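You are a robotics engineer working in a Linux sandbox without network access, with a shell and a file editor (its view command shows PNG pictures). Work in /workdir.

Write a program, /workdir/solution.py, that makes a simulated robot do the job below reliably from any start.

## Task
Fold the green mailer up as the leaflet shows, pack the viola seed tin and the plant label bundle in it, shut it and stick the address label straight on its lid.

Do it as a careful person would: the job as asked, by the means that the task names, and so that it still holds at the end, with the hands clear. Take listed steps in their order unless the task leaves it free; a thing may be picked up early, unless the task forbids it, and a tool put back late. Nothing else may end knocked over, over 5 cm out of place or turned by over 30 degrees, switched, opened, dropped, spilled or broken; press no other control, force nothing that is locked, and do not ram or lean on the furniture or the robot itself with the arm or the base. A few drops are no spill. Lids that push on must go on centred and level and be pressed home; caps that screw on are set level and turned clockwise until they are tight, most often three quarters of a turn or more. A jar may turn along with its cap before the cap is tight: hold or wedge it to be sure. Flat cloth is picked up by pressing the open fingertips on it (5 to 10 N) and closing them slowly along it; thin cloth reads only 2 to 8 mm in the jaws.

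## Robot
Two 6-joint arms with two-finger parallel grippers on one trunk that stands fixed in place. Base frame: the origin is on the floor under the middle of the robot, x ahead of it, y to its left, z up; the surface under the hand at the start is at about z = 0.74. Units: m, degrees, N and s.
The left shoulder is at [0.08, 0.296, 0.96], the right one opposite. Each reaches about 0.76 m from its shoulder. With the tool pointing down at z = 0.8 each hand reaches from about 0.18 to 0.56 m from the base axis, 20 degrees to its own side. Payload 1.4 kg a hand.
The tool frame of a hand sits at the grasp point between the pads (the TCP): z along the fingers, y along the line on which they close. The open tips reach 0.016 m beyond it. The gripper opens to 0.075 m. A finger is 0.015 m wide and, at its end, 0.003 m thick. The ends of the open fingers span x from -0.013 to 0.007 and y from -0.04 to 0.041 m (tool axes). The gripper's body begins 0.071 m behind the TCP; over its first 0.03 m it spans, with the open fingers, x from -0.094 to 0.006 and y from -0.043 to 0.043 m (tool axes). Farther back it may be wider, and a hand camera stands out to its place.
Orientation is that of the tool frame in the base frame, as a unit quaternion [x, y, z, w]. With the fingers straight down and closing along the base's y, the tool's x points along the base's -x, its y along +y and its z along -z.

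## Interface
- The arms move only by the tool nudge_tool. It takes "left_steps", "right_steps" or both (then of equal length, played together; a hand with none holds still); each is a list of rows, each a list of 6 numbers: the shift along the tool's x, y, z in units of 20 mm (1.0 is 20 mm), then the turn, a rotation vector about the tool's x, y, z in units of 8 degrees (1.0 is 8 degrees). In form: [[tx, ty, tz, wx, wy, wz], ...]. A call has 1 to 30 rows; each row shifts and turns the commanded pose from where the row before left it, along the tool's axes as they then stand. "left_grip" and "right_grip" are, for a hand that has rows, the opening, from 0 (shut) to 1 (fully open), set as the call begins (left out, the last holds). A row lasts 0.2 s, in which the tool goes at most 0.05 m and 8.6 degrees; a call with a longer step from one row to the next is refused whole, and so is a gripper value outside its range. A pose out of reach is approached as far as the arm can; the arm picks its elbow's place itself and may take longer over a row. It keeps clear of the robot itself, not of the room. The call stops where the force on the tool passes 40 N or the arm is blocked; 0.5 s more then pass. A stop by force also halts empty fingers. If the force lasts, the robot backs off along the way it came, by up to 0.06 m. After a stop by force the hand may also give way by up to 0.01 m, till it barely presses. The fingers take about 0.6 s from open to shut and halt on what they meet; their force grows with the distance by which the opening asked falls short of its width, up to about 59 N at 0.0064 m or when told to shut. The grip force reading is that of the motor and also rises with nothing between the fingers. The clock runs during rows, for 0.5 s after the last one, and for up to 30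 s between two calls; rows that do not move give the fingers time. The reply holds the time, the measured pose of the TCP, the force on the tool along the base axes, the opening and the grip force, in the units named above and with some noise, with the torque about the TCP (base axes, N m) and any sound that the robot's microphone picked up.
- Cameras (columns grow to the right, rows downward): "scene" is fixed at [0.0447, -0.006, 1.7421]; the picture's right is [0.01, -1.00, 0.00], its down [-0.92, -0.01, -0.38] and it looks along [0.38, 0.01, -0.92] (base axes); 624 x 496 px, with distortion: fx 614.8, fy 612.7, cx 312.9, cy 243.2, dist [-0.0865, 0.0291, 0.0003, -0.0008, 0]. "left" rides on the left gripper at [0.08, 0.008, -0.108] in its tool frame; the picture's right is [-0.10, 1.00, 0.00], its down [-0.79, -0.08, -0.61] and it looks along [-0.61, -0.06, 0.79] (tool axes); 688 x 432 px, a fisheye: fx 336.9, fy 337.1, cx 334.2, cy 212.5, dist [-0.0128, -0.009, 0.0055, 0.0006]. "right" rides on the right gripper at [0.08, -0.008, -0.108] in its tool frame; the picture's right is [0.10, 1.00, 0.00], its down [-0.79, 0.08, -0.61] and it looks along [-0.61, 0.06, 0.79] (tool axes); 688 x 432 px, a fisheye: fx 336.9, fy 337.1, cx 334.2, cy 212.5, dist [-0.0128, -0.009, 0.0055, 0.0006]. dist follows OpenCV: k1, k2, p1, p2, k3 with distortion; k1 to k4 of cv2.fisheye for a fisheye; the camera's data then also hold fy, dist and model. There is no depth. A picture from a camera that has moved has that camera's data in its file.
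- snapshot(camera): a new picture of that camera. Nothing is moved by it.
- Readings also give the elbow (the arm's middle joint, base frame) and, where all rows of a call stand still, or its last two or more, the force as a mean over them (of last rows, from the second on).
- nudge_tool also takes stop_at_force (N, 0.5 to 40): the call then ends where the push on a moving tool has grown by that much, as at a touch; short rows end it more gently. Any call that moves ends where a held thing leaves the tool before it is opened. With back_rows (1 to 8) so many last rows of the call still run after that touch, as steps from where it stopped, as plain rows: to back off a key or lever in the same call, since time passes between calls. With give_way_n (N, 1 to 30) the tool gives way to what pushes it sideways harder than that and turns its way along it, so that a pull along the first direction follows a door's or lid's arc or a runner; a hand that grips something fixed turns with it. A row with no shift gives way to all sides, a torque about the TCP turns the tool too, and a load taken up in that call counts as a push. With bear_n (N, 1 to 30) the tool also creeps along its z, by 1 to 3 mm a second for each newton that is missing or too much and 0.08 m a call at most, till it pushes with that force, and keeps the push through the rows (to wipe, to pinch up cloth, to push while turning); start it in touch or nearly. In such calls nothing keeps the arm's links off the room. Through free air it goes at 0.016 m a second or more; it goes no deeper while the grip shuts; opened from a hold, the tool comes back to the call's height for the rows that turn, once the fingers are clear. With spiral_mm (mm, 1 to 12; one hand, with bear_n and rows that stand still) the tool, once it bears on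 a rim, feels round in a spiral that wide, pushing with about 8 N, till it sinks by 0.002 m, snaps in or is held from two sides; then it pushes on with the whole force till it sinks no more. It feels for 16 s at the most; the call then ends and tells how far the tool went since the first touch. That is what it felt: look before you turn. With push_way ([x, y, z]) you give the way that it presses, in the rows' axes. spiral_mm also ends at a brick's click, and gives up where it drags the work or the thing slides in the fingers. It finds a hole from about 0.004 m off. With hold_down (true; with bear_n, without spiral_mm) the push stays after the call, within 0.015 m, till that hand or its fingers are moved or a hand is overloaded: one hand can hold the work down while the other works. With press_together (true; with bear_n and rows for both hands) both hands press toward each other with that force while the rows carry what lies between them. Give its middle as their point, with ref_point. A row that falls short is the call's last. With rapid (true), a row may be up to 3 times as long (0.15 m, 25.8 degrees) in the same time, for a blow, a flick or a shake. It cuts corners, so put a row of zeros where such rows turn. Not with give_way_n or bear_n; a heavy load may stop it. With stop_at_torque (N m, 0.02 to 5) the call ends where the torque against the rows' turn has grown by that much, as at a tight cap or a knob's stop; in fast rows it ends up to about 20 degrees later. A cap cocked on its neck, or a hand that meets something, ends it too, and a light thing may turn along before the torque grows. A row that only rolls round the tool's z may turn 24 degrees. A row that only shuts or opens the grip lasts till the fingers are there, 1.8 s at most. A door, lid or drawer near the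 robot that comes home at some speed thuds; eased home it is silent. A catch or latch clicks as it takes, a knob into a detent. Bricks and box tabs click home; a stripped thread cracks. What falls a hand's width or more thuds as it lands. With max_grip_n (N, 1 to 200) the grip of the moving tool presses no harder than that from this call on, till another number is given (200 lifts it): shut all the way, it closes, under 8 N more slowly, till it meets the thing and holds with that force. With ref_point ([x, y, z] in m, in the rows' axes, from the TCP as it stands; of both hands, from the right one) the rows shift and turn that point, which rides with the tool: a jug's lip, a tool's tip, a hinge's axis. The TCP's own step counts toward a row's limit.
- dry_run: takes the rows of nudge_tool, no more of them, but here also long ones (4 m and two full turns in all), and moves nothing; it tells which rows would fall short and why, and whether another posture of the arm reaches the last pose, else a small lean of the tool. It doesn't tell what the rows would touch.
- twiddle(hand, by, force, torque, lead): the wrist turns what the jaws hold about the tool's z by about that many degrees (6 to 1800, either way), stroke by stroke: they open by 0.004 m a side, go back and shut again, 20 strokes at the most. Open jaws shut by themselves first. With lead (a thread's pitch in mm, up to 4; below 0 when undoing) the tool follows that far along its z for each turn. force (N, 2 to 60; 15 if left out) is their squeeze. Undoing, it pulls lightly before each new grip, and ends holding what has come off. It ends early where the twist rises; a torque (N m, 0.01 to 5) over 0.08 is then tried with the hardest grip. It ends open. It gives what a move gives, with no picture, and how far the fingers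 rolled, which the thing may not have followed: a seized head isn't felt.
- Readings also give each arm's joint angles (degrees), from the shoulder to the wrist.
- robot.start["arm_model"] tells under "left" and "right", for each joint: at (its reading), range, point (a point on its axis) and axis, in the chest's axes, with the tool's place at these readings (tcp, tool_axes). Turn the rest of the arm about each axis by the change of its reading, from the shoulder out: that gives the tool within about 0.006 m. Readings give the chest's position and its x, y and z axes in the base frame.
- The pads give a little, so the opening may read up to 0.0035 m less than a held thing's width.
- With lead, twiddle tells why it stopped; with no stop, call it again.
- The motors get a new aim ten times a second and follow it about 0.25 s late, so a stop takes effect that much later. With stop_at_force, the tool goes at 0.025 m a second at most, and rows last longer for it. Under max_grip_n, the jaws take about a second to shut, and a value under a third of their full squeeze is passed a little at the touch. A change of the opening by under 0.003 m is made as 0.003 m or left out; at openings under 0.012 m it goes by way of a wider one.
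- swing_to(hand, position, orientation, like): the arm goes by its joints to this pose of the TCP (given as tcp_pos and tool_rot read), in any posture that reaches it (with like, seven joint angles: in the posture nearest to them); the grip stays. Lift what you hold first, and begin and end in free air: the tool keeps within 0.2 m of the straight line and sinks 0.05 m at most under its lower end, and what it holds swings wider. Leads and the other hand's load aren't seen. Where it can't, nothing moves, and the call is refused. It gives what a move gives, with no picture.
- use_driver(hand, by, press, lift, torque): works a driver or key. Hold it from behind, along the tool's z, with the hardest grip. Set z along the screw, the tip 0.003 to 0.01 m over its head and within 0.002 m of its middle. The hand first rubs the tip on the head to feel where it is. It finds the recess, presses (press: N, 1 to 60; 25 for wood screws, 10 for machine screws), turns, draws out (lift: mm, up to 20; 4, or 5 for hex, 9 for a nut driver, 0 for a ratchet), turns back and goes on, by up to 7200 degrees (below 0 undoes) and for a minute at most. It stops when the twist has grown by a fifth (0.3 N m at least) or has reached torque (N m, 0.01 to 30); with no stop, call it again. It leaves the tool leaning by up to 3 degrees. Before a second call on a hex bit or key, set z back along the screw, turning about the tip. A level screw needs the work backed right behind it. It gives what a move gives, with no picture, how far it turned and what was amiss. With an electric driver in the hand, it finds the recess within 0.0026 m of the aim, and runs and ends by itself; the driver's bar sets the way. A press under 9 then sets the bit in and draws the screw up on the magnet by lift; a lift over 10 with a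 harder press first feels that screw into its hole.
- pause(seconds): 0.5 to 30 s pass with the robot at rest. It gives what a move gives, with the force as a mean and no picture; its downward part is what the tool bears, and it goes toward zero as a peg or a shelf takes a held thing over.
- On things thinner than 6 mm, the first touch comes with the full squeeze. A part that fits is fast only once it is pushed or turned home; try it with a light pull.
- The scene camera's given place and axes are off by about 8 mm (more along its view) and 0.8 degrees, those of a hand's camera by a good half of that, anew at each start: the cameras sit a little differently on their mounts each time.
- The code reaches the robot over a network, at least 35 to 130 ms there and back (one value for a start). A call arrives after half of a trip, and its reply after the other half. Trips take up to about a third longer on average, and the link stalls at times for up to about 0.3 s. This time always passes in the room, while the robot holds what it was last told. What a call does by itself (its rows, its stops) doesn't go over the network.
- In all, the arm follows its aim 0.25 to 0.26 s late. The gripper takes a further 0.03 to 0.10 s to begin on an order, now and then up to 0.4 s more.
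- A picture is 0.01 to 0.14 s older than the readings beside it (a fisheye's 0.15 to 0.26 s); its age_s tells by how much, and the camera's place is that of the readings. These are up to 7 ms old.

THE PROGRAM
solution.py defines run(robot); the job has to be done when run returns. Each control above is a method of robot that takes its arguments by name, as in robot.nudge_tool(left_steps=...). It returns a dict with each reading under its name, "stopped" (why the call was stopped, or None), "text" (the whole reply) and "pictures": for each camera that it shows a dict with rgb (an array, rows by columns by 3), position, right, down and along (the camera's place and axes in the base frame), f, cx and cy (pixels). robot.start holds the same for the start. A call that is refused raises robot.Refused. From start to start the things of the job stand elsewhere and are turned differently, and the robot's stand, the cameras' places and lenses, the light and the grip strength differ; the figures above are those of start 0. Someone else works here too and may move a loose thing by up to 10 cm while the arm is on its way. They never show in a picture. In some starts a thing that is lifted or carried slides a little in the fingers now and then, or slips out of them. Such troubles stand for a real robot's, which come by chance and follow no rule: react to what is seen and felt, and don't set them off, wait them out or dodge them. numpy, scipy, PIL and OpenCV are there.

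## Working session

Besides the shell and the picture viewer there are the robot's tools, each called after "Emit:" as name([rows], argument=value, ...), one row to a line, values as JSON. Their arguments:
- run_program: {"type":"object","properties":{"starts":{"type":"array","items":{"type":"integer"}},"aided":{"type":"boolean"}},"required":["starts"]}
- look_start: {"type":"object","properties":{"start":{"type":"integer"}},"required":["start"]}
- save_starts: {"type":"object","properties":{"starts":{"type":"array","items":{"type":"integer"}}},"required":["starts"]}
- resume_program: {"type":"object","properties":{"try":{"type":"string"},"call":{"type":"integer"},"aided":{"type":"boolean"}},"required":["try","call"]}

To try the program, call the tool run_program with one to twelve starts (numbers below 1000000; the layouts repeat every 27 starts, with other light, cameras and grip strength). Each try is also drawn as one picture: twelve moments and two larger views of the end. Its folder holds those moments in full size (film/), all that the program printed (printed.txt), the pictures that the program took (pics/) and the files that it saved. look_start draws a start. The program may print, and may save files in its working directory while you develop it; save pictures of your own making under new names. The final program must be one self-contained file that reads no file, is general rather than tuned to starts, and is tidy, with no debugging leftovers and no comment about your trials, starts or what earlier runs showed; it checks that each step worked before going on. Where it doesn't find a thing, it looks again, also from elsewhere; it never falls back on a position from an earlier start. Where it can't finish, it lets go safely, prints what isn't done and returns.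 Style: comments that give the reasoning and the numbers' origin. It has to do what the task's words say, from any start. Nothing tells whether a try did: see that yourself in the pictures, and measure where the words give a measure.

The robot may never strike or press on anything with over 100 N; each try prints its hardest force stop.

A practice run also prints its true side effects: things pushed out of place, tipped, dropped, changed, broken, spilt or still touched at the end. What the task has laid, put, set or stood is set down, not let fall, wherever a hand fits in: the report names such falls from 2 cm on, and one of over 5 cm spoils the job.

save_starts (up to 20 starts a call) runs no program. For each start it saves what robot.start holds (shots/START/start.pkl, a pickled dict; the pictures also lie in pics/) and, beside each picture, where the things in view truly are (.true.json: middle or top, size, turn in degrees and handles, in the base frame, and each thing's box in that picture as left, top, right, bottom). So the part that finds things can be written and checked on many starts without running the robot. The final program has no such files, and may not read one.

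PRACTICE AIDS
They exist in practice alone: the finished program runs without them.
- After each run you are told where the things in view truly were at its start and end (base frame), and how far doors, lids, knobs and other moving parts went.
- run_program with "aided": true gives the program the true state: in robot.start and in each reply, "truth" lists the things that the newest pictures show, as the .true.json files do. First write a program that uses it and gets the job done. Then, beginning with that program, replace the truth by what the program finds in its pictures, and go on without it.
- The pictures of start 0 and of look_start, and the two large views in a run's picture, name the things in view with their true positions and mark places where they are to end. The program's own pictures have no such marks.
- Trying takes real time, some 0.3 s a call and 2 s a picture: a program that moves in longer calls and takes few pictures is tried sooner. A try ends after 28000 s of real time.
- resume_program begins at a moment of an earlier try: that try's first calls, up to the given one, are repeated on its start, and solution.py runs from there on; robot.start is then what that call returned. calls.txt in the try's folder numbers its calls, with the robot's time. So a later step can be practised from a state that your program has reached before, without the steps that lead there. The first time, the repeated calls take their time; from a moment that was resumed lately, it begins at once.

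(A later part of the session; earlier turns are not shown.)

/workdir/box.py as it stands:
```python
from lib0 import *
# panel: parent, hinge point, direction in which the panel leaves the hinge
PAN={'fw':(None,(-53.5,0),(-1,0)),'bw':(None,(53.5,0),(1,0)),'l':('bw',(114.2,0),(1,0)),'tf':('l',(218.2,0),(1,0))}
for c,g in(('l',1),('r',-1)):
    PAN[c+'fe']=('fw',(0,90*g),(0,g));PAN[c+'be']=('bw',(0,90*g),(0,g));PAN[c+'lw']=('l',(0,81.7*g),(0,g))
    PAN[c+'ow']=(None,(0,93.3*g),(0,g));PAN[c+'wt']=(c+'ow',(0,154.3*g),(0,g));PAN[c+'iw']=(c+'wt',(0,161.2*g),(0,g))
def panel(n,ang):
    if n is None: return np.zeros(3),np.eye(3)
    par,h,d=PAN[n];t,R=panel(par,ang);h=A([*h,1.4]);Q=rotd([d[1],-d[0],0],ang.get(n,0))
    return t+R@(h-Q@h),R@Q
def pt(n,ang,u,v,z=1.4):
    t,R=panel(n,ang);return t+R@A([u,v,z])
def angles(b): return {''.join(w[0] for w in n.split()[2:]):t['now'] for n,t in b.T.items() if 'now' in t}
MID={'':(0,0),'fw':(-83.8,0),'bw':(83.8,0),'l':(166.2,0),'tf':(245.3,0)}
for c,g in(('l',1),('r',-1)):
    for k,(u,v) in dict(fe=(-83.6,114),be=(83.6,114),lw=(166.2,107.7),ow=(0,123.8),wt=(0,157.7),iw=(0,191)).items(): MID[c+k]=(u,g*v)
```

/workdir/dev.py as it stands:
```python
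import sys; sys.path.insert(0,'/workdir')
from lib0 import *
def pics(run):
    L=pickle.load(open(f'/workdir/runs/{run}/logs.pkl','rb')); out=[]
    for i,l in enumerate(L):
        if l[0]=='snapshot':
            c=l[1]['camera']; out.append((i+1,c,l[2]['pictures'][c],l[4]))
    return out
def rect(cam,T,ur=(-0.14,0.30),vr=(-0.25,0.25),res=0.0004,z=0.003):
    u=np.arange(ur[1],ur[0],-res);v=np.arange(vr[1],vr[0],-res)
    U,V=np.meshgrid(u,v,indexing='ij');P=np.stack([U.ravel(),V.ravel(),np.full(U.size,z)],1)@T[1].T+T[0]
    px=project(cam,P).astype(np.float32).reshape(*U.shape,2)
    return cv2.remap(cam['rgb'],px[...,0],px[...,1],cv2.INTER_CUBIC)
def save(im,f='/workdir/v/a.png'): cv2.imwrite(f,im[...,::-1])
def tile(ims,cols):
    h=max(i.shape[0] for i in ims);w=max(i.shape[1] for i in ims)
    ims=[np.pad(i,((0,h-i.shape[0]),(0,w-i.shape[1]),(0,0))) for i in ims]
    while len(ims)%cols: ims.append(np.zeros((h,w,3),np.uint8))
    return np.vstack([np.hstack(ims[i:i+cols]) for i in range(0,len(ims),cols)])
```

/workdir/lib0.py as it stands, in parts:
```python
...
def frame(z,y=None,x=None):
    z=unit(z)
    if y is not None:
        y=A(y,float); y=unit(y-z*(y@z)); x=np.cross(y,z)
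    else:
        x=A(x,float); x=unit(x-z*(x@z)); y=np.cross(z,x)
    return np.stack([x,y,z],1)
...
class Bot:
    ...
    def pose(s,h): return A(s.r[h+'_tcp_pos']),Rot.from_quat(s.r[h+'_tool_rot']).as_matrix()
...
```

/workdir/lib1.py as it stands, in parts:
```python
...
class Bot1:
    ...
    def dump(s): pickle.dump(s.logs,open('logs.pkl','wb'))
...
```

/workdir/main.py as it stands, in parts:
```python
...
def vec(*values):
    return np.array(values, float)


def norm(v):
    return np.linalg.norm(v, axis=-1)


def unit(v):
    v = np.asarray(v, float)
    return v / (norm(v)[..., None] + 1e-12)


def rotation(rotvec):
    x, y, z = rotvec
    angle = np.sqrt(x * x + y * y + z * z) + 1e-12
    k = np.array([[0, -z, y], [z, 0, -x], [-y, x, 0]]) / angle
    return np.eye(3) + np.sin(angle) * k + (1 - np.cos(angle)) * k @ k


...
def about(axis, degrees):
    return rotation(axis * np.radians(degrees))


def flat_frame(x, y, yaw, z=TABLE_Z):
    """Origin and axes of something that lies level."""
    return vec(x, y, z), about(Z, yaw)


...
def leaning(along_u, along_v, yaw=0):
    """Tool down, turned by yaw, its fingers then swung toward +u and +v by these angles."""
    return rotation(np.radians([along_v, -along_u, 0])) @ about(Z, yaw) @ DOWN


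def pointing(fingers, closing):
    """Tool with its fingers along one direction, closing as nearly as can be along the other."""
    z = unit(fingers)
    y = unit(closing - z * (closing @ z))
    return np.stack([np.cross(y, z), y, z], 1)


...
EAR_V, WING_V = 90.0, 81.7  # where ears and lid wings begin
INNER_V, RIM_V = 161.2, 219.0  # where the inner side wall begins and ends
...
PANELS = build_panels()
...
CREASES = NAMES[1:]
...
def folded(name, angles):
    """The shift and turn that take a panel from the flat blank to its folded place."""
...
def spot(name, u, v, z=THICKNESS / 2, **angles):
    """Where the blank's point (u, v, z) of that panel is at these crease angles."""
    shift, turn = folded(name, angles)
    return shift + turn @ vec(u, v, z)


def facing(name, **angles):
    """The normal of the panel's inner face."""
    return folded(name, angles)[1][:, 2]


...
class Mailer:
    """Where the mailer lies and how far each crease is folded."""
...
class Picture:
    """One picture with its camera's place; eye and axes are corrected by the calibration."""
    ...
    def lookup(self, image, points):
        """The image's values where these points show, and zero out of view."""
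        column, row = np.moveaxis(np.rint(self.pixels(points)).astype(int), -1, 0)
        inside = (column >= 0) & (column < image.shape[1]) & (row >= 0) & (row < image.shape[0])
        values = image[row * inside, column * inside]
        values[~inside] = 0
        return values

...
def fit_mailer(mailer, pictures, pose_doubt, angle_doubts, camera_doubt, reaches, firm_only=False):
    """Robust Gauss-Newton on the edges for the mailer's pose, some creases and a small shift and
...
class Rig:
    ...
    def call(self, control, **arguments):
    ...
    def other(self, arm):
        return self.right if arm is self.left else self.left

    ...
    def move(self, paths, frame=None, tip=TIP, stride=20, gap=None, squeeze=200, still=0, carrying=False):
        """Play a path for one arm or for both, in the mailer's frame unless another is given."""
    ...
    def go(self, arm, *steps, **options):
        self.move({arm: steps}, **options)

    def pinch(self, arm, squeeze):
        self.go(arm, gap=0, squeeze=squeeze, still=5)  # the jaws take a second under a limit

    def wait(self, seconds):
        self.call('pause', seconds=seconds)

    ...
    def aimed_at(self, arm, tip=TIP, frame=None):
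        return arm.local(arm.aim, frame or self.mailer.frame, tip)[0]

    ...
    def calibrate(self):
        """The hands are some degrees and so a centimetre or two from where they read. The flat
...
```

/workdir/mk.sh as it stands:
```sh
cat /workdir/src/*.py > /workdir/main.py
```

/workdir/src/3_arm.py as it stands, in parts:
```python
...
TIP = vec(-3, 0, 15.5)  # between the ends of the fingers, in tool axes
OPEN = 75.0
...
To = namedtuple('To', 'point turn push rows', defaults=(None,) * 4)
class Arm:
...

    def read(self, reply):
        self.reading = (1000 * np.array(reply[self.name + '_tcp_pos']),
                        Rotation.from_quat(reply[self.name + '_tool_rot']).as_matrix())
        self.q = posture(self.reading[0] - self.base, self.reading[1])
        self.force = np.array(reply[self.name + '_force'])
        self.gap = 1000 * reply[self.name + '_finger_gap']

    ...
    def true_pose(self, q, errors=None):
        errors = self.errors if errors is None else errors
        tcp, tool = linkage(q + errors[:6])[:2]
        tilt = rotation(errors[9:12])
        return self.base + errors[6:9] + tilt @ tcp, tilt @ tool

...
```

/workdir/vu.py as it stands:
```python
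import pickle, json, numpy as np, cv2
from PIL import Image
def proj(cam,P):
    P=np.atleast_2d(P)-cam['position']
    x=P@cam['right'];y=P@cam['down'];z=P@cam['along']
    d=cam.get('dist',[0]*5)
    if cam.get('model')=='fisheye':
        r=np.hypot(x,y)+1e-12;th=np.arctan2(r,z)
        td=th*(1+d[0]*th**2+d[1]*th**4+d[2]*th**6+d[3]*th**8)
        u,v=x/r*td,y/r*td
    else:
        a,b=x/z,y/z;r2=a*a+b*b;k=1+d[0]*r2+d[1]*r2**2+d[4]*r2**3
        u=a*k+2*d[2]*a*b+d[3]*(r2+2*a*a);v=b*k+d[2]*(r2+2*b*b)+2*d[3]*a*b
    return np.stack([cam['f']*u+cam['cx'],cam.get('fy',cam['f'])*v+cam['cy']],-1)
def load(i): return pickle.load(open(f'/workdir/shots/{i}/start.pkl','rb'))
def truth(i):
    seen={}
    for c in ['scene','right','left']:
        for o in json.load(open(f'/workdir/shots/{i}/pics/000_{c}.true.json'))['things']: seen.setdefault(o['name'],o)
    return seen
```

```bash
cd /workdir && cat > src/5_watch.py <<'EOF'
# ---------------------------------------------------------------------------- following the mailer

class Watcher(Rig):
    """Keeps the mailer's pose and crease angles up to date."""

    def angles(self, arm):
        """The crease angles, with this arm's side under the left side's names."""
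        return {name: self.mailer.angles[arm.own(name)] for name in CREASES if not name.endswith('_r')}

    def look(self, arm=None, **spans):
        """Refit the mailer to new pictures; spans say where the creases just worked on may now be."""
        pictures = [self.picture(camera) for camera in ('scene', 'left', 'right')]
        self.mailer = self.track(pictures, {(arm or self.left).own(name): span for name, span in spans.items()})
        return self.angles(arm or self.left)

    def track(self, pictures, spans):
        return self.mailer


EOF
cat > src/7_fold.py <<'EOF'
# ---------------------------------------------------------------------------- folding

PAD = vec(5, OPEN / 2, 16)  # the front corner of the outer finger's pad, with the jaws open
READY = To(vec(-20, 195, 120), leaning(10, -25))  # beside the mailer, with all of it in view


def finger(offset):
    """The end of the finger that stands this far out along the closing line."""
    return vec(-3, offset, 16)


def jaws_on(panel, u, v, approach, flip=1, **angles):
    """Jaws on a panel's point, coming from a given direction."""
    return spot(panel, u, v, **angles), pointing(-unit(approach), -flip * facing(panel, **angles))


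def flap_in_line(parent, approach, **angles):
    """The angle at which a side flap of that panel points along the approach."""
    return np.degrees(np.arctan2(approach @ facing(parent, **angles), approach[1]))


class Folder(Watcher):
    """The folds. Card springs back to about 0.6 of the farthest it was held for 15 s, so each
    crease is taken far past its place and held there."""

    def ready(self, *arms):
        self.move({arm: [READY] for arm in arms}, stride=35)

    def pin(self, arm, u, v, turn, force, gap=41, via=()):
        """Press the card on the table with both fingertips; one alone would let it swivel."""
        self.go(arm, *via, To(vec(u, v, 28), turn), gap=gap, stride=30)
        self.go(arm, To(vec(u, v, 11)), To(vec(u, v, 3), rows=3), To(push=-force * Z, rows=5))

    def unpin(self, arm, *then):
        self.go(arm, To(push=0), To(self.aimed_at(arm) + 24 * Z), *then)

    def drag(self, pose):
        """Slide the blank under a fingertip on each outer wall. It trails, so it takes some tries."""
        goal, grip = flat_frame(*pose), vec(0, 130, 0)
        for _ in range(5):
            origin, axes = self.mailer.frame
            ends = {arm: arm.mirror @ axes.T @ (goal[0] + goal[1] @ arm.mirror @ grip - origin) for arm in self.arms}
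            if max(norm(end - grip) for end in ends.values()) < 10:
                return
            self.move({arm: [To(grip + 40 * Z, leaning(20, 0, -20))] for arm in ends}, gap=0, stride=35)
            self.move({arm: [To(grip + 11 * Z), To(grip + 3 * Z, rows=2), To(push=-6 * Z)] for arm in ends})
            self.move({arm: [To(push=3.5 * unit(end - grip) - 6 * Z), To(end + 3 * Z, rows=7), To(rows=2), To(push=-4 * Z),
                             To(push=0), To(end + 40 * Z)] for arm, end in ends.items()})
            self.mailer = Mailer(pose, self.mailer.angles)
            self.ready(*self.arms)
            self.look()

    def prise(self, arm, u, edge, lean, path, thrust, lift):
        """Card that lies flat cannot be pinched. Pushed against its cut edge, a pad has friction
        enough to lift it along path, a list of (point, slope of the card), and set a small fold."""
        self.go(arm, To(vec(u, edge + 10, 30), leaning(lean, -14, 15)), tip=PAD, gap=OPEN)
        self.go(arm, To(vec(u, edge + 5, 7)), To(vec(u, edge + 5, -1), push=-2 * Z, rows=3), tip=PAD, still=1)
        for force in (7, 9, 11):  # the fingertip may stick on the table short of the edge
            self.go(arm, To(vec(u, edge, -1), push=vec(0, -force, -1.5), rows=3), tip=PAD, still=1)
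            if self.at(arm, PAD)[1] < edge + 0.5:
                break
        self.go(arm, *[To(point - 2.5 * Z, push=about(X, slope) @ vec(0, -thrust, lift), rows=1) for point, slope in path],
                tip=PAD)
        self.mark('prised')
        self.go(arm, To(self.at(arm, PAD) + vec(0, 14, 12), push=0), To(vec(u, edge + 25, 80)), tip=PAD)

    def prise_wing(self, arm):
        self.pin(self.other(arm), 100, 30, leaning(20, -25, -90), 14, gap=0, via=[To(vec(60, 100, 90))])
        self.go(arm, To(vec(150, 165, 90)), stride=35)
        self.prise(arm, 175, 133.7, 15, [(spot('wing', 175, 133.7, 0, wing=a), a) for a in (5, 20, 35, 48)], 7, 2)
        self.look(arm, wing=(-5, 50))

    @staticmethod
    def on_wing(wall, lid, approach, away=0, push=None):
        """Jaws on the wing, whose crease turns as the wall rises so that the wrist need not."""
        angles = dict(back=wall, lid=lid)
        point, turn = jaws_on('wing', 170, 102, approach, wing=flap_in_line('lid', approach, **angles), **angles)
        return To(point + away * approach, turn, push)

    def fold_back_wall(self, arm):
        """By the lid's wing, which is a long lever: 3.3 N there yields the wall's crease."""
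        helper, approach = self.other(arm), unit(vec(-0.1, 0.8, 0.6))

        def at(wall, share=0.0, away=0):
            # Past 118 degrees the floor is not held, so the push goes straight down and holds it.
            across = 3.3 * facing('back', back=wall)
            return self.on_wing(wall, -3, approach, away, share * across)

        def pressing(wall, share=1.0):
            return self.on_wing(wall, -3, approach, 0, -share * min(6, 3.5 / abs(np.cos(np.radians(wall)))) * Z)

        self.unpin(helper, To(vec(10, 45, 28)))
        self.pin(helper, 0, 45, leaning(43, -8, -90), 17, gap=0)
        start = at(8, away=45)
        self.go(arm, To(start.point + vec(0, 20, 30), start.turn), start, gap=26)
        self.go(arm, at(9), stride=10, still=1)
        self.pinch(arm, 22)
        self.mark('pinched')
        self.go(arm, *[at(a, 1) for a in np.linspace(9, 118, 16)[1:]], stride=10, still=1)
        self.mark('118')
        self.move({arm: [pressing(118)._replace(rows=3)],
                   helper: [To(push=0, rows=3), To(vec(-5, 50, 20)), To(vec(0, 140, 22), leaning(25, -35, -60))]})
        self.pin(helper, 0, 140, leaning(25, -35, -60), 10, gap=0)
        self.mark('landed')
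        self.go(arm, *[pressing(a) for a in np.linspace(118, 172, 13)[1:]], stride=10, still=1)
        self.mark('top')
        self.wait(20)
        self.go(arm, *[pressing(a, (a - 100) / 72) for a in np.linspace(172, 100, 10)])
        self.go(arm, To(rows=2), at(100, away=60), gap=45)
        self.unpin(helper, To(vec(-10, 180, 60)))
        self.ready(*self.arms)
        self.look(arm, back=(20, 120), wing=(-10, 50))

    def prise_ear(self, arm):
        self.prise(arm, -78, 138, 10, [(spot('front_ear', -78, 138, 0, front_ear=a), a) for a in (5, 20, 35, 50, 60)], 7, 1.2)
        self.look(arm, front_ear=(-12, 50))

    @staticmethod
    def on_ear(wall, flip=1, slant=0.0, away=0):
        approach = unit(vec(slant, 0.8, 0.6))
        point, turn = jaws_on('front_ear', -88, 108, approach, flip, front=wall,
                              front_ear=flap_in_line('front', approach, front=wall))
        return To(point + away * approach, turn)

    def lift_front_wall(self, arm):
        """By its ear. The wrist's roll ends at 104 degrees."""
        start = self.on_ear(0, away=45)
        self.go(arm, To(start.point + vec(0, 10, 30), start.turn), To(start.point - 4 * Z), gap=26)
        self.go(arm, To(self.on_ear(0).point - 1.5 * Z), stride=10, still=1)
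        self.pinch(arm, 50)
        self.mark('pinched')
        self.go(arm, *[self.on_ear(a, slant=max(0, a - 80) / 200) for a in np.linspace(0, 104, 14)[1:]], stride=10, still=1)
        self.mark('104')
        self.go(arm, *[self.on_ear(a) for a in np.linspace(90, 56, 5)])
        self.go(arm, To(rows=2), self.on_ear(56, away=55), gap=34)
        self.look(arm, front=(0, 80), front_ear=(0, 70))

    def overfold_front_wall(self, arm):
        """The same hold with the hand half a turn back takes the wall as far as it goes."""
        wall = self.angles(arm)['front']
        self.go(arm, self.on_ear(wall, -1, -0.15, 55), gap=34)
        self.go(arm, self.on_ear(wall, -1, -0.15), stride=10, still=1)
        self.pinch(arm, 50)
        self.mark('pinched')
        self.go(arm, *[self.on_ear(a, -1, -0.15) for a in np.linspace(wall, 160, 14)[1:]], stride=10, still=1)
        self.mark('top')
        self.wait(20)
        self.go(arm, *[self.on_ear(a, -1, -0.15) for a in np.linspace(160, 97, 8)[1:]])
        self.go(arm, To(rows=2), self.on_ear(97, -1, -0.15, 60), gap=45)
        self.ready(arm)
        self.look(arm, front=(40, 110), front_ear=(0, 70))

    def fold_ear(self, arm, wall):
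        """Sweep the ear round with the shut fingertips until it nearly lies on its wall."""
        ear, now = wall + '_ear', self.angles(arm)
        u, turn, farthest, force = (78.5, leaning(38, -25), 168, 2.5) if wall == 'back' else (-78.5, leaning(0, -22), 152, 2)

        def behind(angle, share=0.0, radius=34, off=5):
            angles = {wall: now[wall], ear: angle}
            return To(spot(ear, u, EAR_V + radius, -off, **angles), turn, share * force * facing(ear, **angles))

        first = min(0, now[ear])
        outside = behind(first, 0, 75, 12)
        self.go(arm, To(outside.point + 50 * Z, turn), outside, behind(first, 0, 34, 12), gap=0)
        self.go(arm, *[behind(a, 1) for a in np.linspace(10, farthest, 15)], still=1)
        self.mark(ear)
        self.wait(15)
        clear = behind(80, 0, 34, 25)
        self.go(arm, *[behind(a, (a - 90) / 75) for a in np.linspace(farthest, 90, 5)], clear,
                To(clear.point + vec(-20 * (u > 0), 30, 50)))
        self.ready(arm)
        self.look(arm, **{wall: (50, 100), ear: (-15, 130)})

    def seat_front_wall(self, arm):
        """A folded crease stays anywhere within some 20 degrees, and the ears' sweep pushed it out."""
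        def outside(wall, force=0):
            return To(spot('front', -98.5, 62, -5, front=wall), leaning(15, -20), force * X)

        start = outside(self.angles(arm)['front'] - 25)
        self.go(arm, To(start.point + vec(0, 30, 60), start.turn), start, outside(80, 1), outside(95, 2), gap=0, still=1)
        self.mark('seat')
        self.go(arm, To(start.point + 10 * X, push=0), To(start.point + vec(0, 40, 60)), READY)

    def seat_back_wall(self, arm):
        approach, wall = vec(0, 0.8, 0.6), self.angles(arm)['back']
        self.go(arm, self.on_wing(wall, 4, approach, 75), gap=41)
        self.go(arm, self.on_wing(wall, 4, approach), stride=12)
        self.pinch(arm, 22)
        self.go(arm, self.on_wing(99, 4, approach, push=1.5 * facing('back', back=99)), stride=6, still=2)
        self.mark('seat')
        self.go(arm, self.on_wing(90, 4, approach, push=0), stride=6)
        self.go(arm, To(rows=2), self.on_wing(90, 4, approach, 70), gap=30)
        self.ready(arm)

    def prise_side(self, arm):
        """The two creases at the wall's top are half as stiff as its foot's, so they take most of it."""
        self.go(arm, To(vec(-6, 215, 90)), stride=35)
        self.prise(arm, -6, RIM_V, 22, [(spot('inner', -6, RIM_V, 0, outer=0.16 * a, top=0.42 * a, inner=0.42 * a), a)
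                                        for a in (4, 16, 30, 44, 58, 72, 84)], 6, 2.2)
        self.look(arm, outer=(-5, 20), top=(-5, 40), inner=(-5, 40))

    def raise_side(self, arm):
        """Pinch the curled rim and stand the whole flap up, which folds the outer wall's foot."""
        def on_rim(outer, curl, away=0, force=0):
            angles = dict(outer=outer, top=curl / 2, inner=curl / 2)
            along = folded('inner', angles)[1][:, 1]
            point, turn = jaws_on('inner', 0, 200, along, **angles)
            return To(point + away * along, turn @ about(Y, -22), force * facing('outer', **angles))

        start = on_rim(0, 36)
        lower = TIP - 19 * np.sign(start.turn[2, 1]) * Y
        self.go(arm, To(vec(-8, 245, 70), start.turn), To(vec(-8, 245, 30)), To(vec(-8, 235, 9)), To(vec(0, 203, 9), rows=3),
                tip=lower, gap=38)
        self.go(arm, start._replace(rows=3), still=1)
        self.pinch(arm, 30)
        self.mark('pinched')
        self.go(arm, *[on_rim(a, np.interp(a, [0, 50, 88], [36, 15, 6]), force=2) for a in np.linspace(0, 88, 12)[1:]], still=1)
        self.mark('up')
        self.go(arm, *[on_rim(a, 12) for a in (75, 62, 52)])
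        self.go(arm, To(rows=2), on_rim(52, 12, 50), gap=50)
        self.look(arm, outer=(0, 70), top=(-5, 40), inner=(-5, 40))

    def roll_side(self, arm):
        """The inner finger pushes the flap upright and bends it over; then the jaws straddle the wall,
        slide down it and squeeze it double, and a push down clicks the tabs into the floor."""
        def behind(outer, curl, force=2.5):
            angles = dict(outer=outer, top=curl / 2, inner=curl / 2)
            return To(spot('inner', 0, INNER_V + 38, -3, **angles), leaning(31, -28), force * facing('inner', **angles))

        start = behind(min(44, self.angles(arm)['outer'] + 4), 17)
        self.go(arm, To(start.point + vec(0, 45, 50), start.turn), To(start.point + vec(0, 30, -5)),
                To(start.point + vec(0, 5, -3)), tip=finger(-26.5), gap=49.5)
        self.go(arm, *[behind(a, 20) for a in (55, 70, 85, 92)], *[behind(92, a, 3.5) for a in (35, 50, 65, 80, 95)],
                tip=finger(-26.5), still=1)
        self.mark('arc')
        self.go(arm, To(vec(0, 94, 48), leaning(31, -20), vec(0, -1, -3), 3), tip=finger(18), gap=36, still=1)
        self.go(arm, To(vec(0, 95, 24), leaning(31, -6), vec(0, -1, -2), 4), To(vec(0, 95, 17), leaning(31, 0), 0, 2),
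                tip=finger(18), still=1)
        self.mark('down')
        self.sounds = ''
        self.go(arm, To(vec(0, 90, 15), rows=3), gap=0, still=5)
        self.mark('squeezed')
        self.go(arm, gap=0, squeeze=12, still=2)  # a hard squeeze locks the layers by friction
        for force in (10, 16, 22):
            self.go(arm, To(vec(0, 90, 14), push=-force * Z, rows=2), still=1)
            self.mark(force)
        self.go(arm, To(vec(0, 90, 17), push=-6 * Z, rows=3), gap=0, squeeze=30, still=2)

    def mark(self, tag):
        pass


EOF
python - <<'EOF'
import re
p='/workdir/src/3_arm.py';s=open(p).read()
s=s.replace('''    def read(self, reply):''','''    def own(self, name):
        """The panel of that name on this arm's side."""
        return name + self.suffix if name + self.suffix in PANELS else name

    def read(self, reply):''')
open(p,'w').write(s)
EOF
cat > harness.py <<'EOF'
"dev harness: logging, checkpoints, truth"
import sys,os,pickle,time,traceback,numpy as np
sys.path.insert(0,'/workdir')
import main
from main import *
np.set_printoptions(suppress=True,linewidth=200,precision=1)
SHORT={'fw':'front','bw':'back','l':'lid','tf':'tuck'}
for c,s in(('l',''),('r','_r')):
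    for k,v in dict(fe='front_ear',be='back_ear',lw='wing',ow='outer',wt='top',iw='inner').items(): SHORT[c+k]=v+s
LONG={v:k for k,v in SHORT.items()}
import box
MID={SHORT.get(k,'floor'):v for k,v in box.MID.items()}
def brief(an,low=2.5): return ' '.join(f'{LONG[k]}={v:.0f}' for k,v in an.items() if abs(v)>=low)
class Spy:
    def __init__(s,robot):
        s.robot=robot;s.start=robot.start;s.Refused=robot.Refused;s.n=0;s.T={};s.age={};s.f=open('log.txt','w');s.logs=[];s.upd(robot.start);s.clock=0;s.looks=[]
    def say(s,*a): print(*a,file=s.f,flush=True)
    def upd(s,r):
        for t in r.get('truth',[]): s.T[t['name']]=t;s.age[t['name']]=s.n
    def __getattr__(s,name):
        def f(**k):
            try: r=getattr(s.robot,name)(**k)
            except s.robot.Refused as e: s.n+=1;s.say('  ! refused',s.n,name,str(e)[:150]);raise
            s.n+=1
            if name=='snapshot': s.upd(r)
            s.clock=r.get('clock',s.clock)
            for l in r['text'].split('\n'):
                if any(w in l for w in('heard','reach','short','stopped','leant','thud')): s.say('  !',s.n,l[:130])
            s.logs.append((name,k,{a:b for a,b in r.items() if a!='pictures'},s.n));return r
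        return f
    def mailer(s,prior,age=3):
        "true mailer from the middles of its panels; unseen creases keep the prior"
        an=dict(prior.angles);obs={};known=set()
        for n,t in s.T.items():
            if s.n-s.age[n]<age and n.startswith('green mailer') and 'inside' not in n and 'centre' in t:
                k=SHORT.get(''.join(w[0] for w in n.split()[2:]),'floor');obs[k]=np.array(t['centre'])*1000
                if 'now' in t: an[k]=t['now'];known.add(k)
        if len(obs)<2: return prior,known
        free=[k for k in CREASES if k not in known];a0=np.array([an[k] for k in free],float)
        def res(x):
            a=dict(an,**dict(zip(free,x[3:])));o,R=flat_frame(*x[:3])
            return np.r_[np.concatenate([R@spot(k,*MID[k],**a)+o-p for k,p in obs.items()]),(x[3:]-a0)*0.01]
        x=least_squares(res,np.r_[prior.pose,a0]).x
        return Mailer(x[:3],dict(an,**dict(zip(free,x[3:])))),known
def slim(p):
    "a picture small enough to keep"
    q=Picture.__new__(Picture);q.__dict__.update({k:v for k,v in p.__dict__.items() if k in('focal','middle','fisheye','lens','eye','axes','told','table_colour')})
    return dict(q.__dict__,raw=cv2.imencode('.png',p.raw)[1],arm=p.arm.name if p.arm else None)
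def unslim(d):
    p=Picture(dict(f=d['focal'][0],fy=d['focal'][1],cx=d['middle'][0],cy=d['middle'][1],model='fisheye' if d['fisheye'] else '',dist=d['lens'],position=d['eye']/1000,right=d['axes'][:,0],down=d['axes'][:,1],along=d['axes'][:,2],rgb=cv2.imdecode(d['raw'],1)),d['table_colour'])
    p.raw=cv2.imdecode(d['raw'],1);p.arm=d['arm'];return p
def dev(cls,cheat=True,marks=True):
    class Dev(cls):
        def picture(s,camera,shot=None):
            shot=shot or s.call('snapshot',camera=camera)['pictures'][camera]
            p=super().picture(camera,shot);p.raw=shot['rgb'];return p
        def true(s,age=3):
            s.truth,known=s.robot.mailer(getattr(s,'truth',s.mailer),age);return s.truth
        def track(s,pictures,spans):
            true=s.true(len(pictures));prior=s.mailer
            s.robot.looks.append(dict(n=s.robot.n,pictures=[slim(p) for p in pictures],spans=spans,prior=(prior.pose,prior.angles),true=(true.pose,true.angles),hands=[(a.true_pose(a.q),a.gap) for a in s.arms]))
            s.robot.say(s.robot.n,'LOOK',true.pose,brief(true.angles))
            if cheat: return true
            m=super().track(pictures,spans)
            s.robot.say('     err',m.pose-true.pose,brief({k:m.angles[k]-true.angles[k] for k in CREASES},5));return m
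        def mark(s,tag):
            if not marks: return
            s.robot.snapshot(camera='scene');t=s.true(1);d=s.mailer.frame[1].T@(t.frame[0]-s.mailer.frame[0])
            hands=' '.join(f"{a.name[0].upper()}{np.round(s.at(a)).astype(int)}{np.round(s.at(a)-s.aimed_at(a)).astype(int)}g{a.gap:.1f}" for a in s.arms)
            s.robot.say(s.robot.n,' ',tag,brief(t.angles,4),'| d',np.round(d[:2]),round(t.pose[2]-s.mailer.pose[2],1),hands)
    return Dev
def save(job,name):
    d={k:v for k,v in job.__dict__.items() if k!='robot' and not callable(v)}
    pickle.dump((d,job.robot.n),open(f'{name}.ck','wb'));job.robot.say('== checkpoint',name,'call',job.robot.n,'clock',job.robot.clock)
def load(cls,robot,f):
    import glob
    job=cls.__new__(cls);d,n=pickle.load(open(glob.glob(f)[0],'rb'));job.__dict__.update(d);job.robot=robot;robot.n=n;return job
def guard(spy,f):
    try: f()
    except Exception: spy.say(traceback.format_exc()[-700:])
    finally: pickle.dump(spy.logs,open('logs.pkl','wb'));pickle.dump(spy.looks,open('looks.pkl','wb'))
EOF
sh mk.sh; cat > solution.py <<'EOF'
import sys;sys.path.insert(0,'/workdir')
from harness import *
def run(robot):
    spy=Spy(robot)
    def f():
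        j=dev(Folder)(spy);L,R=j.arms
        j.calibrate();save(j,'cal')
        j.ready(L,R);j.look()
        j.prise_wing(L);j.fold_back_wall(L);save(j,'back')
        j.drag((395,4,0));save(j,'drag')
        j.pin(R,26,20,leaning(26,0),14,OPEN,via=[To(vec(-20,60,90),leaning(26,0))]);j.prise_ear(L);j.lift_front_wall(L);j.overfold_front_wall(L);save(j,'front')
    guard(spy,f)
EOF
cat lg.sh last.sh
```

```text
cat $(sh last.sh)/log.txt | sed -E 's/ (lbe|lfe|liw|low|lwt|rbe|rfe|riw|row|rwt)[=~][0-9]+//g'
ls -d /workdir/runs/* | sort | tail -${1:-1} | head -1
```

Emit:
run_program(starts=[18], aided=true)

```text
start 18: the program ran to its end; ended at 135 s after 85 calls; force stops 0; side effects: sp box right side is still touched; picture: runs/078_start18/film.png
truly, at the start (base frame, m): green mailer middle [0.361, 0.026, 0.741], turned -80.0 degrees; viola seed tin middle [0.336, 0.333, 0.748], turned -84.0 degrees; green mailer inside top [0.365, 0.027, 0.743], turned -80.0 degrees; plant label bundle middle [0.573, 0.271, 0.748], turned 88.0 degrees; address label middle [0.583, -0.3, 0.815], turned -84.0 degrees; green mailer left inner wall middle [0.327, 0.214, 0.741], turned to 0.0 degrees (shut 90.0, open 0.0); green mailer left wall top middle [0.333, 0.182, 0.741], turned to 0.0 degrees (shut 90.0, open 0.0); green mailer left outer wall middle [0.339, 0.148, 0.741], turned to -0.0 degrees (shut 90.0, open 0.0); green mailer left front ear middle [0.259, 0.123, 0.741], turned to -0.0 degrees (shut 90.0, open 0.0); green mailer left back ear middle [0.422, 0.152, 0.741], turned to 0.0 degrees (shut 90.0, open 0.0); green mailer right front ear middle [0.3, -0.1, 0.741], turned to -0.0 degrees (shut 90.0, open 0.0); green mailer front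 wall middle [0.278, 0.011, 0.741], turned to 0.0 degrees (shut 90.0, open 0.0); green mailer right outer wall middle [0.383, -0.096, 0.741], turned to -0.0 degrees (shut 90.0, open 0.0); green mailer right wall top middle [0.389, -0.129, 0.741], turned to 0.0 degrees (shut 90.0, open 0.0); green mailer right inner wall middle [0.395, -0.162, 0.741], turned to 0.0 degrees (shut 90.0, open 0.0); green mailer left lid wing middle [0.506, 0.158, 0.741], turned to 0.0 degrees (shut 90.0, open 0.0)
truly, at the end (base frame, m): green mailer middle [0.363, 0.028, 0.741], turned -80.0 degrees; viola seed tin middle [0.336, 0.333, 0.748], turned -84.0 degrees; green mailer inside top [0.367, 0.029, 0.743], turned -80.0 degrees; plant label bundle middle [0.573, 0.271, 0.748], turned 88.0 degrees; address label middle [0.583, -0.3, 0.815], turned -84.0 degrees; green mailer right wall top middle [0.392, -0.127, 0.741], turned to 0.6 degrees (shut 90.0, open 0.0); green mailer right outer wall middle [0.386, -0.094, 0.741], turned to -0.1 degrees (shut 90.0, open 0.0); green mailer left front ear middle [0.262, 0.124, 0.742], turned to 0.0 degrees (shut 90.0, open 0.0); green mailer right inner wall middle [0.398, -0.16, 0.742], turned to -0.0 degrees (shut 90.0, open 0.0); green mailer left outer wall middle [0.341, 0.15, 0.742], turned to 0.0 degrees (shut 90.0, open 0.0); green mailer left wall top middle [0.335, 0.183, 0.742], turned to -0.0 degrees (shut 90.0, open 0.0); green mailer right front ear middle [0.303, -0.099, 0.742], turned to 0.0 degrees (shut 90.0, open 0.0); green mailer right back ear middle [0.465, -0.069, 0.742], turned to 0.2 degrees (shut 90.0, open 0.0); green mailer left inner wall middle [0.329, 0.216, 0.742], turned to -0.0 degrees (shut 90.0, open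 0.0); green mailer front wall middle [0.281, 0.013, 0.742], turned to 0.0 degrees (shut 90.0, open 0.0); green mailer left back ear middle [0.424, 0.154, 0.742], turned to 0.1 degrees (shut 90.0, open 0.0)
truly, parts that move: green mailer left inner wall turns from 90 (shut) to 0 (open) degrees: 0 at the start, 0 to 0 on the way, -0 at the end; green mailer left wall top turns from 90 (shut) to 0 (open) degrees: 0 at the start, 0 to 0 on the way, -0 at the end; green mailer left outer wall turns from 90 (shut) to 0 (open) degrees: -0 at the start, -0 to -0 on the way, 0 at the end; green mailer left front ear turns from 90 (shut) to 0 (open) degrees: -0 at the start, -0 to -0 on the way, 0 at the end; green mailer left back ear turns from 90 (shut) to 0 (open) degrees: 0 at the start, 0 to 0.1 on the way, 0.1 at the end; green mailer right front ear turns from 90 (shut) to 0 (open) degrees: -0 at the start, -0 to -0 on the way, 0 at the end; green mailer front wall turns from 90 (shut) to 0 (open) degrees: 0 at the start, 0 to 0 on the way, 0 at the end; green mailer right outer wall turns from 90 (shut) to 0 (open) degrees: -0 at the start, -0.1 to -0 on the way, -0.1 at the end
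```

```bash
cd /workdir && cat $(sh last.sh)/log.txt
```

```text
== checkpoint cal call 53 clock 81.2
57 LOOK [360.9  26.1  10.2] 
65   prised llw=5 | d [0. 0.] -0.0 L[178  53  48][-13 -32  -2]g75.1 R[98 31  0][-2  1 -3]g0.0
69 LOOK [361.   26.2  10.2] llw=5
76   pinched llw=5 | d [1. 0.] -0.1 L[171  97  31][ 3 -1  2]g0.0 R[-3 48 -3][-3  3 -6]g0.0
79   118 llw=5 | d [1. 0.] 0.0 L[-17 105  94][-22   4 -13]g0.0 R[-3 48 -3][-3  3 -6]g0.0
83   landed llw=5 | d [3. 1.] 0.2 L[-11 116  86][-16  14 -21]g0.0 R[  1 141   5][1 1 2]g0.0
  ! 84 left hand out of reach, approached as far as the arm can: row 12 (row 12: the arm would meet the robot's body; short by 0.004 m an
 recent call last):
  File "/workdir/harness.py", line 79, in guard
    try: f()
         ~^^
  File "solution.py", line 9, in f
    j.prise_wing(L);j.fold_back_wall(L);save(j,'back')
                    ~~~~~~~~~~~~~~~~^^^
  File "/workdir/main.py", line 947, in fold_back_wall
    self.go(arm, *[pressing(a) for a in np.linspace(118, 172, 13)[1:]], stride=10, still=1)
    ~~~~~~~^^^^^^^^^^^^^^^^^^^^^^^^^^^^^^^^^^^^^^^^^^^^^^^^^^^^^^^^^^^^^^^^^^^^^^^^^^^^^^^^
  File "/workdir/main.py", line 656, in go
    self.move({arm: steps}, **options)
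    ~~~~~~~~~^^^^^^^^^^^^^^^^^^^^^^^^^
  File "/workdir/main.py", line 633, in move
    raise Trouble('a move fell short')
main.Trouble: a move fell short
```

View /workdir/runs/078_start18/film.png

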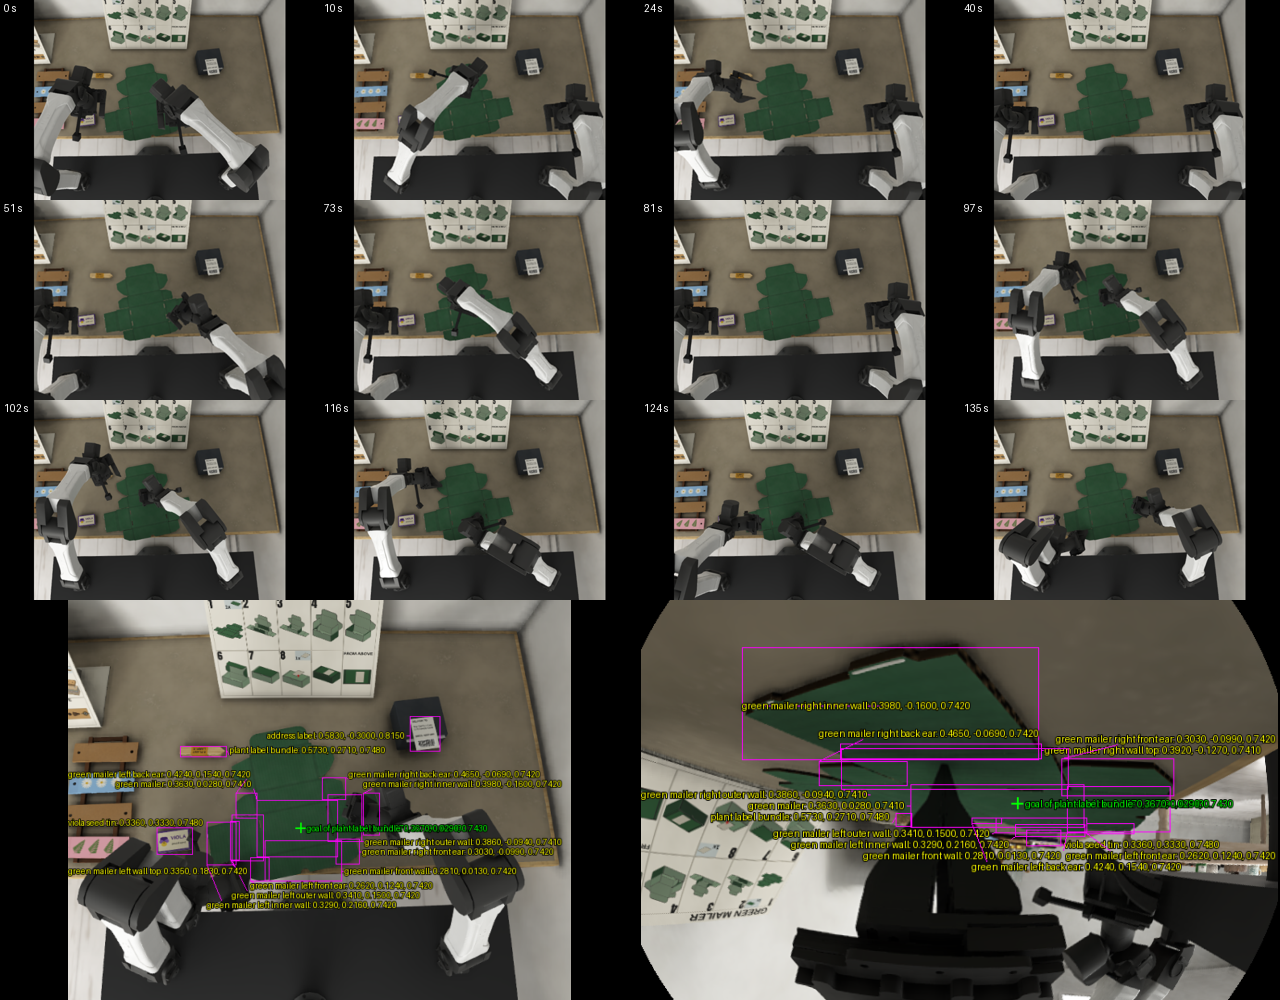

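```bash
cd /workdir && cat geo.py | head -70; python - <<'EOF'
from harness import *
L=pickle.load(open('runs/078_start18/logs.pkl','rb'))
print([l[2]['text'][:600] for l in L if l[3]==84])
ap=unit(vec(-.1,.8,.6));o,R=flat_frame(361,26,10.2)
for a in (118,140,160,167,172):
    t=Folder.on_wing(a,-3,ap);T=R@t.turn;tcp=o+R@t.point-T@TIP
    print(a,tcp,'cam',tcp+T@vec(88,0,-118),'wc',tcp-T@WRIST_TO_TCP)
EOF
```

```text
from lib1 import *
from box import *
POLY={None:[(-53.5,-93.3),(53.5,-93.3),(53.5,93.3),(-53.5,93.3)],'fw':[(-113.5,-90),(-53.5,-90),(-53.5,90),(-113.5,90)],'bw':[(53.5,-90),(114.2,-90),(114.2,90),(53.5,90)],
 'l':[(114.2,-81.7),(218.2,-81.7),(218.2,81.7),(114.2,81.7)],'tf':[(218.2,-77),(254,-77),(267,-72),(272.4,-58),(272.4,58),(267,72),(254,77),(218.2,77)]}
for c,g in(('l',1),('r',-1)):
    H=dict(fe=[(-56,90),(-111.5,90),(-110,114),(-95.5,138),(-56,138)],be=[(56,90),(111.5,90),(110,114),(95.5,138),(56,138)],lw=[(117,81.7),(210.5,81.7),(192.5,133.7),(160,133.7),(141.5,120.5),(125,103.5),(117.5,90)],
      ow=[(-54.7,93.3),(54.7,93.3),(54.7,154.3),(-54.7,154.3)],wt=[(-50.3,154.3),(50.3,154.3),(50.3,161.2),(-50.3,161.2)],iw=[(-50.3,161.2),(50.3,161.2),(47.5,219),(-47.5,219)])
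    for k,P in H.items(): POLY[c+k]=[(u,g*v) for u,v in P]
def grid(xs,ys,zs): return np.stack(np.meshgrid(xs,ys,zs,indexing='ij'),-1).reshape(-1,3)
ls=np.linspace
def handpts(gap):
    F=[]
    for d in ls(0,87,13):
        for sg in(1,-1):
            for x in ls(5,-10-65*d/87,2+int(d/10)):
                for t in(0,3+(min(22,43-gap/2+8)-3)*d/87): F.append([x,sg*(gap/2+t),16-d,0])
    F=A(F);out={'tip':F[F[:,2]>0],'finger':F[F[:,2]<=0]}
    out['body']=np.c_[grid(ls(-94,6,9),ls(-45,45,9),[-71,-86,-101,-115]),np.zeros(324)]
    out['wrist']=A([[-44,0,z,32] for z in(-130,-150,-170,-190)],float)
    out['cam']=A([[88,0,-118,25]]+[[x,0,-120,7] for x in(10,25,40,55)],float)
    return out
def pdist(P,poly):
    poly=A(poly,float);a=poly;d=np.roll(poly,-1,0)-a
    t=np.clip(((P[:,None,:2]-a)*d).sum(2)/(d*d).sum(1),0,1);e=np.linalg.norm(P[:,None,:2]-a-t[...,None]*d,axis=2).min(1)
    c=d[:,0]*(P[:,None,1]-a[:,1])-d[:,1]*(P[:,None,0]-a[:,0]);e[(c>=0).all(1)|(c<=0).all(1)]=0
    return np.hypot(e,P[:,2]-1.4)-1.4
S18=pickle.load(open('/workdir/shots/18/start.pkl','rb'));KK={h:Kin(S18['arm_model'][h]) for h in('left','right')}
def reach(h,p,R,x=0.36,y=0,tip=TIP,yaw=0):
    K=KK[h];Z=rotd([0,0,1],yaw);R=Z@R;P=A([x,y,0.74])+Z@A(p)/1000-R@tip
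    w=P-0.17*R[:,2]-0.044*R[:,0];az=np.arctan2(w[1]-K.pt[0][1],w[0]-0.06);best=None
    for j7 in(0,1.3,-1.3):
        q,e=K.ik(P,R,A([-az,0.6,1.7,0.3,1.57,j7]),it=40)
        if best is None or e<best[1]-1e-4: best=(q,e)
        if e<1e-4: break
    q,e=best;lo=K.lim[:,0].copy();lo[2]=np.radians(22)
    return q,e,np.degrees(np.minimum(q-lo,K.lim[:,1]-q)).min() if e<1e-3 else -e*1000
def cloud(h,p,R,gap=0,tip=TIP,x=0.36):
    o=A(p,float)-R@tip*1000;out={k:np.c_[P[:,:3]@R.T+o,P[:,3]] for k,P in handpts(gap).items()}
    q,e,m=reach(h,p,R,x,0,tip);Pj=(KK[h].fk(q,True)[3]-[x,0,0.74])*1000
    if e<1e-3: out['arm']=A([[*(Pj[i]+(Pj[i+1]-Pj[i])*t),36] for i in(2,3) for t in ls(0,1,8)])
    if e<1e-3:
        ax=KK[h].fk(q,True)[2][3:,4];J0=KK[h].fk(KK[h].ik(A([.35,.3 if h=='left' else -.3,.8]),DOWN)[0],True)[2][3:,4]
        out['motor']=A([[*(Pj[4]+ax*np.sign(J0[0])*t),30] for t in (30,50,70)])
    return out
def clear(C,ang,skip=(),lim=8,table=True):
    res=[]
    for n,poly in POLY.items():
        t,R=panel(n,ang)
        if abs(R[2,2])>0.999 and abs(t[2])<0.5: continue
        for k,P in C.items():
            if (k,n) in skip or n in skip: continue
            d=(pdist((P[:,:3]-t)@R,poly)-P[:,3]).min()
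            if d<lim: res.append((round(float(d)),k,n))
    if table:
        for k,P in C.items():
            d=(P[:,2]-P[:,3]).min()-3
            if k not in('tip','finger') and d<lim: res.append((round(float(d)),k,'table'))
    return sorted(res)
def between(C,D):
    a=np.vstack(list(C.values()));b=np.vstack(list(D.values()))
    from scipy.spatial.distance import cdist
    return (cdist(a[:,:3],b[:,:3])-a[:,3,None]-b[None,:,3]).min()
def body(C,x=0.36):
    P=np.vstack([v for k,v in C.items()]);X=P[:,0]+x*1000;Z=P[:,2]+740
    return (np.hypot(np.maximum(X-110,0),np.maximum(Z-915,0))-P[:,3]).min()
def report(tag,h,p,R,ang,gap=0,tip=TIP,other=None,skip=(),xs=(0.31,0.37,0.44)):
    C=cloud(h,p,R,gap,tip)
    print(tag,'IK',[round(reach(h,p,R,x,0,tip)[2]) for x in xs],'body',round(body(cloud(h,p,R,gap,tip,xs[0]),xs[0])),'' if other is None else f'other {between(C,other):.0f}',' '.join(f'{k}/{n}:{d}' for d,k,n in clear(C,ang,skip)))
    return C
def tilted(az,tilt,roll=0):
["clock: 133.7\nleft_tcp_pos: [0.2779, 0.1387, 0.7681]\nleft_tool_rot: [0.88, 0.236, 0.017, 0.411]\nleft_force: [0.7, -0.2, -0.2]\nleft_wrist_torque: [0.0, 0.01, -0.01]\nleft_finger_gap: 0.0\nleft_grip_force: 0.1\nleft_joint angles: [23.5, 26.9, 0.0, 173.5, -56.9, 55.5, -114.8]\nleft_elbow: [0.1879, 0.245, 1.1951]\nleft hand out of reach, approached as far as the arm can: row 12 (row 12: the arm would meet the robot's body; short by 0.004 m and 1.0 degrees)\nright_tcp_pos: [0.3786, -0.1196, 0.7585]\nright_tool_rot: [-0.518, 0.765, 0.202, 0.326]\nright_force: [-2.7, -1.8, 15.0]\nright_wrist_torque: [0.01, 0.0"]
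118 [345.3 140.7 854.5] cam [347.1 287.5 864.5] wc [290.6 239.9 984. ]
140 [314.1 133.2 832.6] cam [346.6 273.4 863.4] wc [244.  235.7 951.8]
160 [292.6 127.4 802.7] cam [341.5 256.1 854.8] wc [214.3 235.7 911.2]
167 [287.4 126.  790.4] cam [339.8 250.  849.8] wc [207.4 236.6 895.2]
172 [284.5 125.1 781.1] cam [338.8 245.7 845.8] wc [203.5 237.4 883.4]
```

```bash
cd /workdir && cat > m5.py <<'EOF'
from harness import *
import vu
from dev import tile,save as sv
ims=[]
xs=np.arange(760,130,-3.);ys=np.arange(560,-560,-3.)
P=np.stack(np.meshgrid(xs,ys,[740.],indexing='ij'),-1)[:,:,0]
for i in range(27):
    s=vu.load(i);T=vu.truth(i)['green mailer'];p=Picture(s['pictures']['scene'])
    m=Mailer((T['centre'][0]*1000,T['centre'][1]*1000,T['yaw']+90))
    f=fit_mailer(m,[p],(1e-3,)*3,{},(10,0.8),(20,12,8,5,3),True);p.eye=p.eye+f.cameras[0,:3];p.axes=rotation(np.radians(f.cameras[0,3:]))@p.axes
    im=np.clip(p.lookup(p.rgb,P)*vec(135,125,107),0,255).astype(np.uint8).copy()
    for x in (300,400,500,600,700): im[int((760-x)/3),::4]=(255,0,0)
    for y in (-400,-200,0,200,400): im[::4,int((560-y)/3)]=(255,0,0)
    cv2.putText(im,str(i),(340,20),0,0.6,(255,255,0),2);ims.append(im)
sv(tile(ims[:15],3));sv(tile(ims[15:],3),'/workdir/v/b.png')
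EOF
python m5.py
```

```text
(no output)
```

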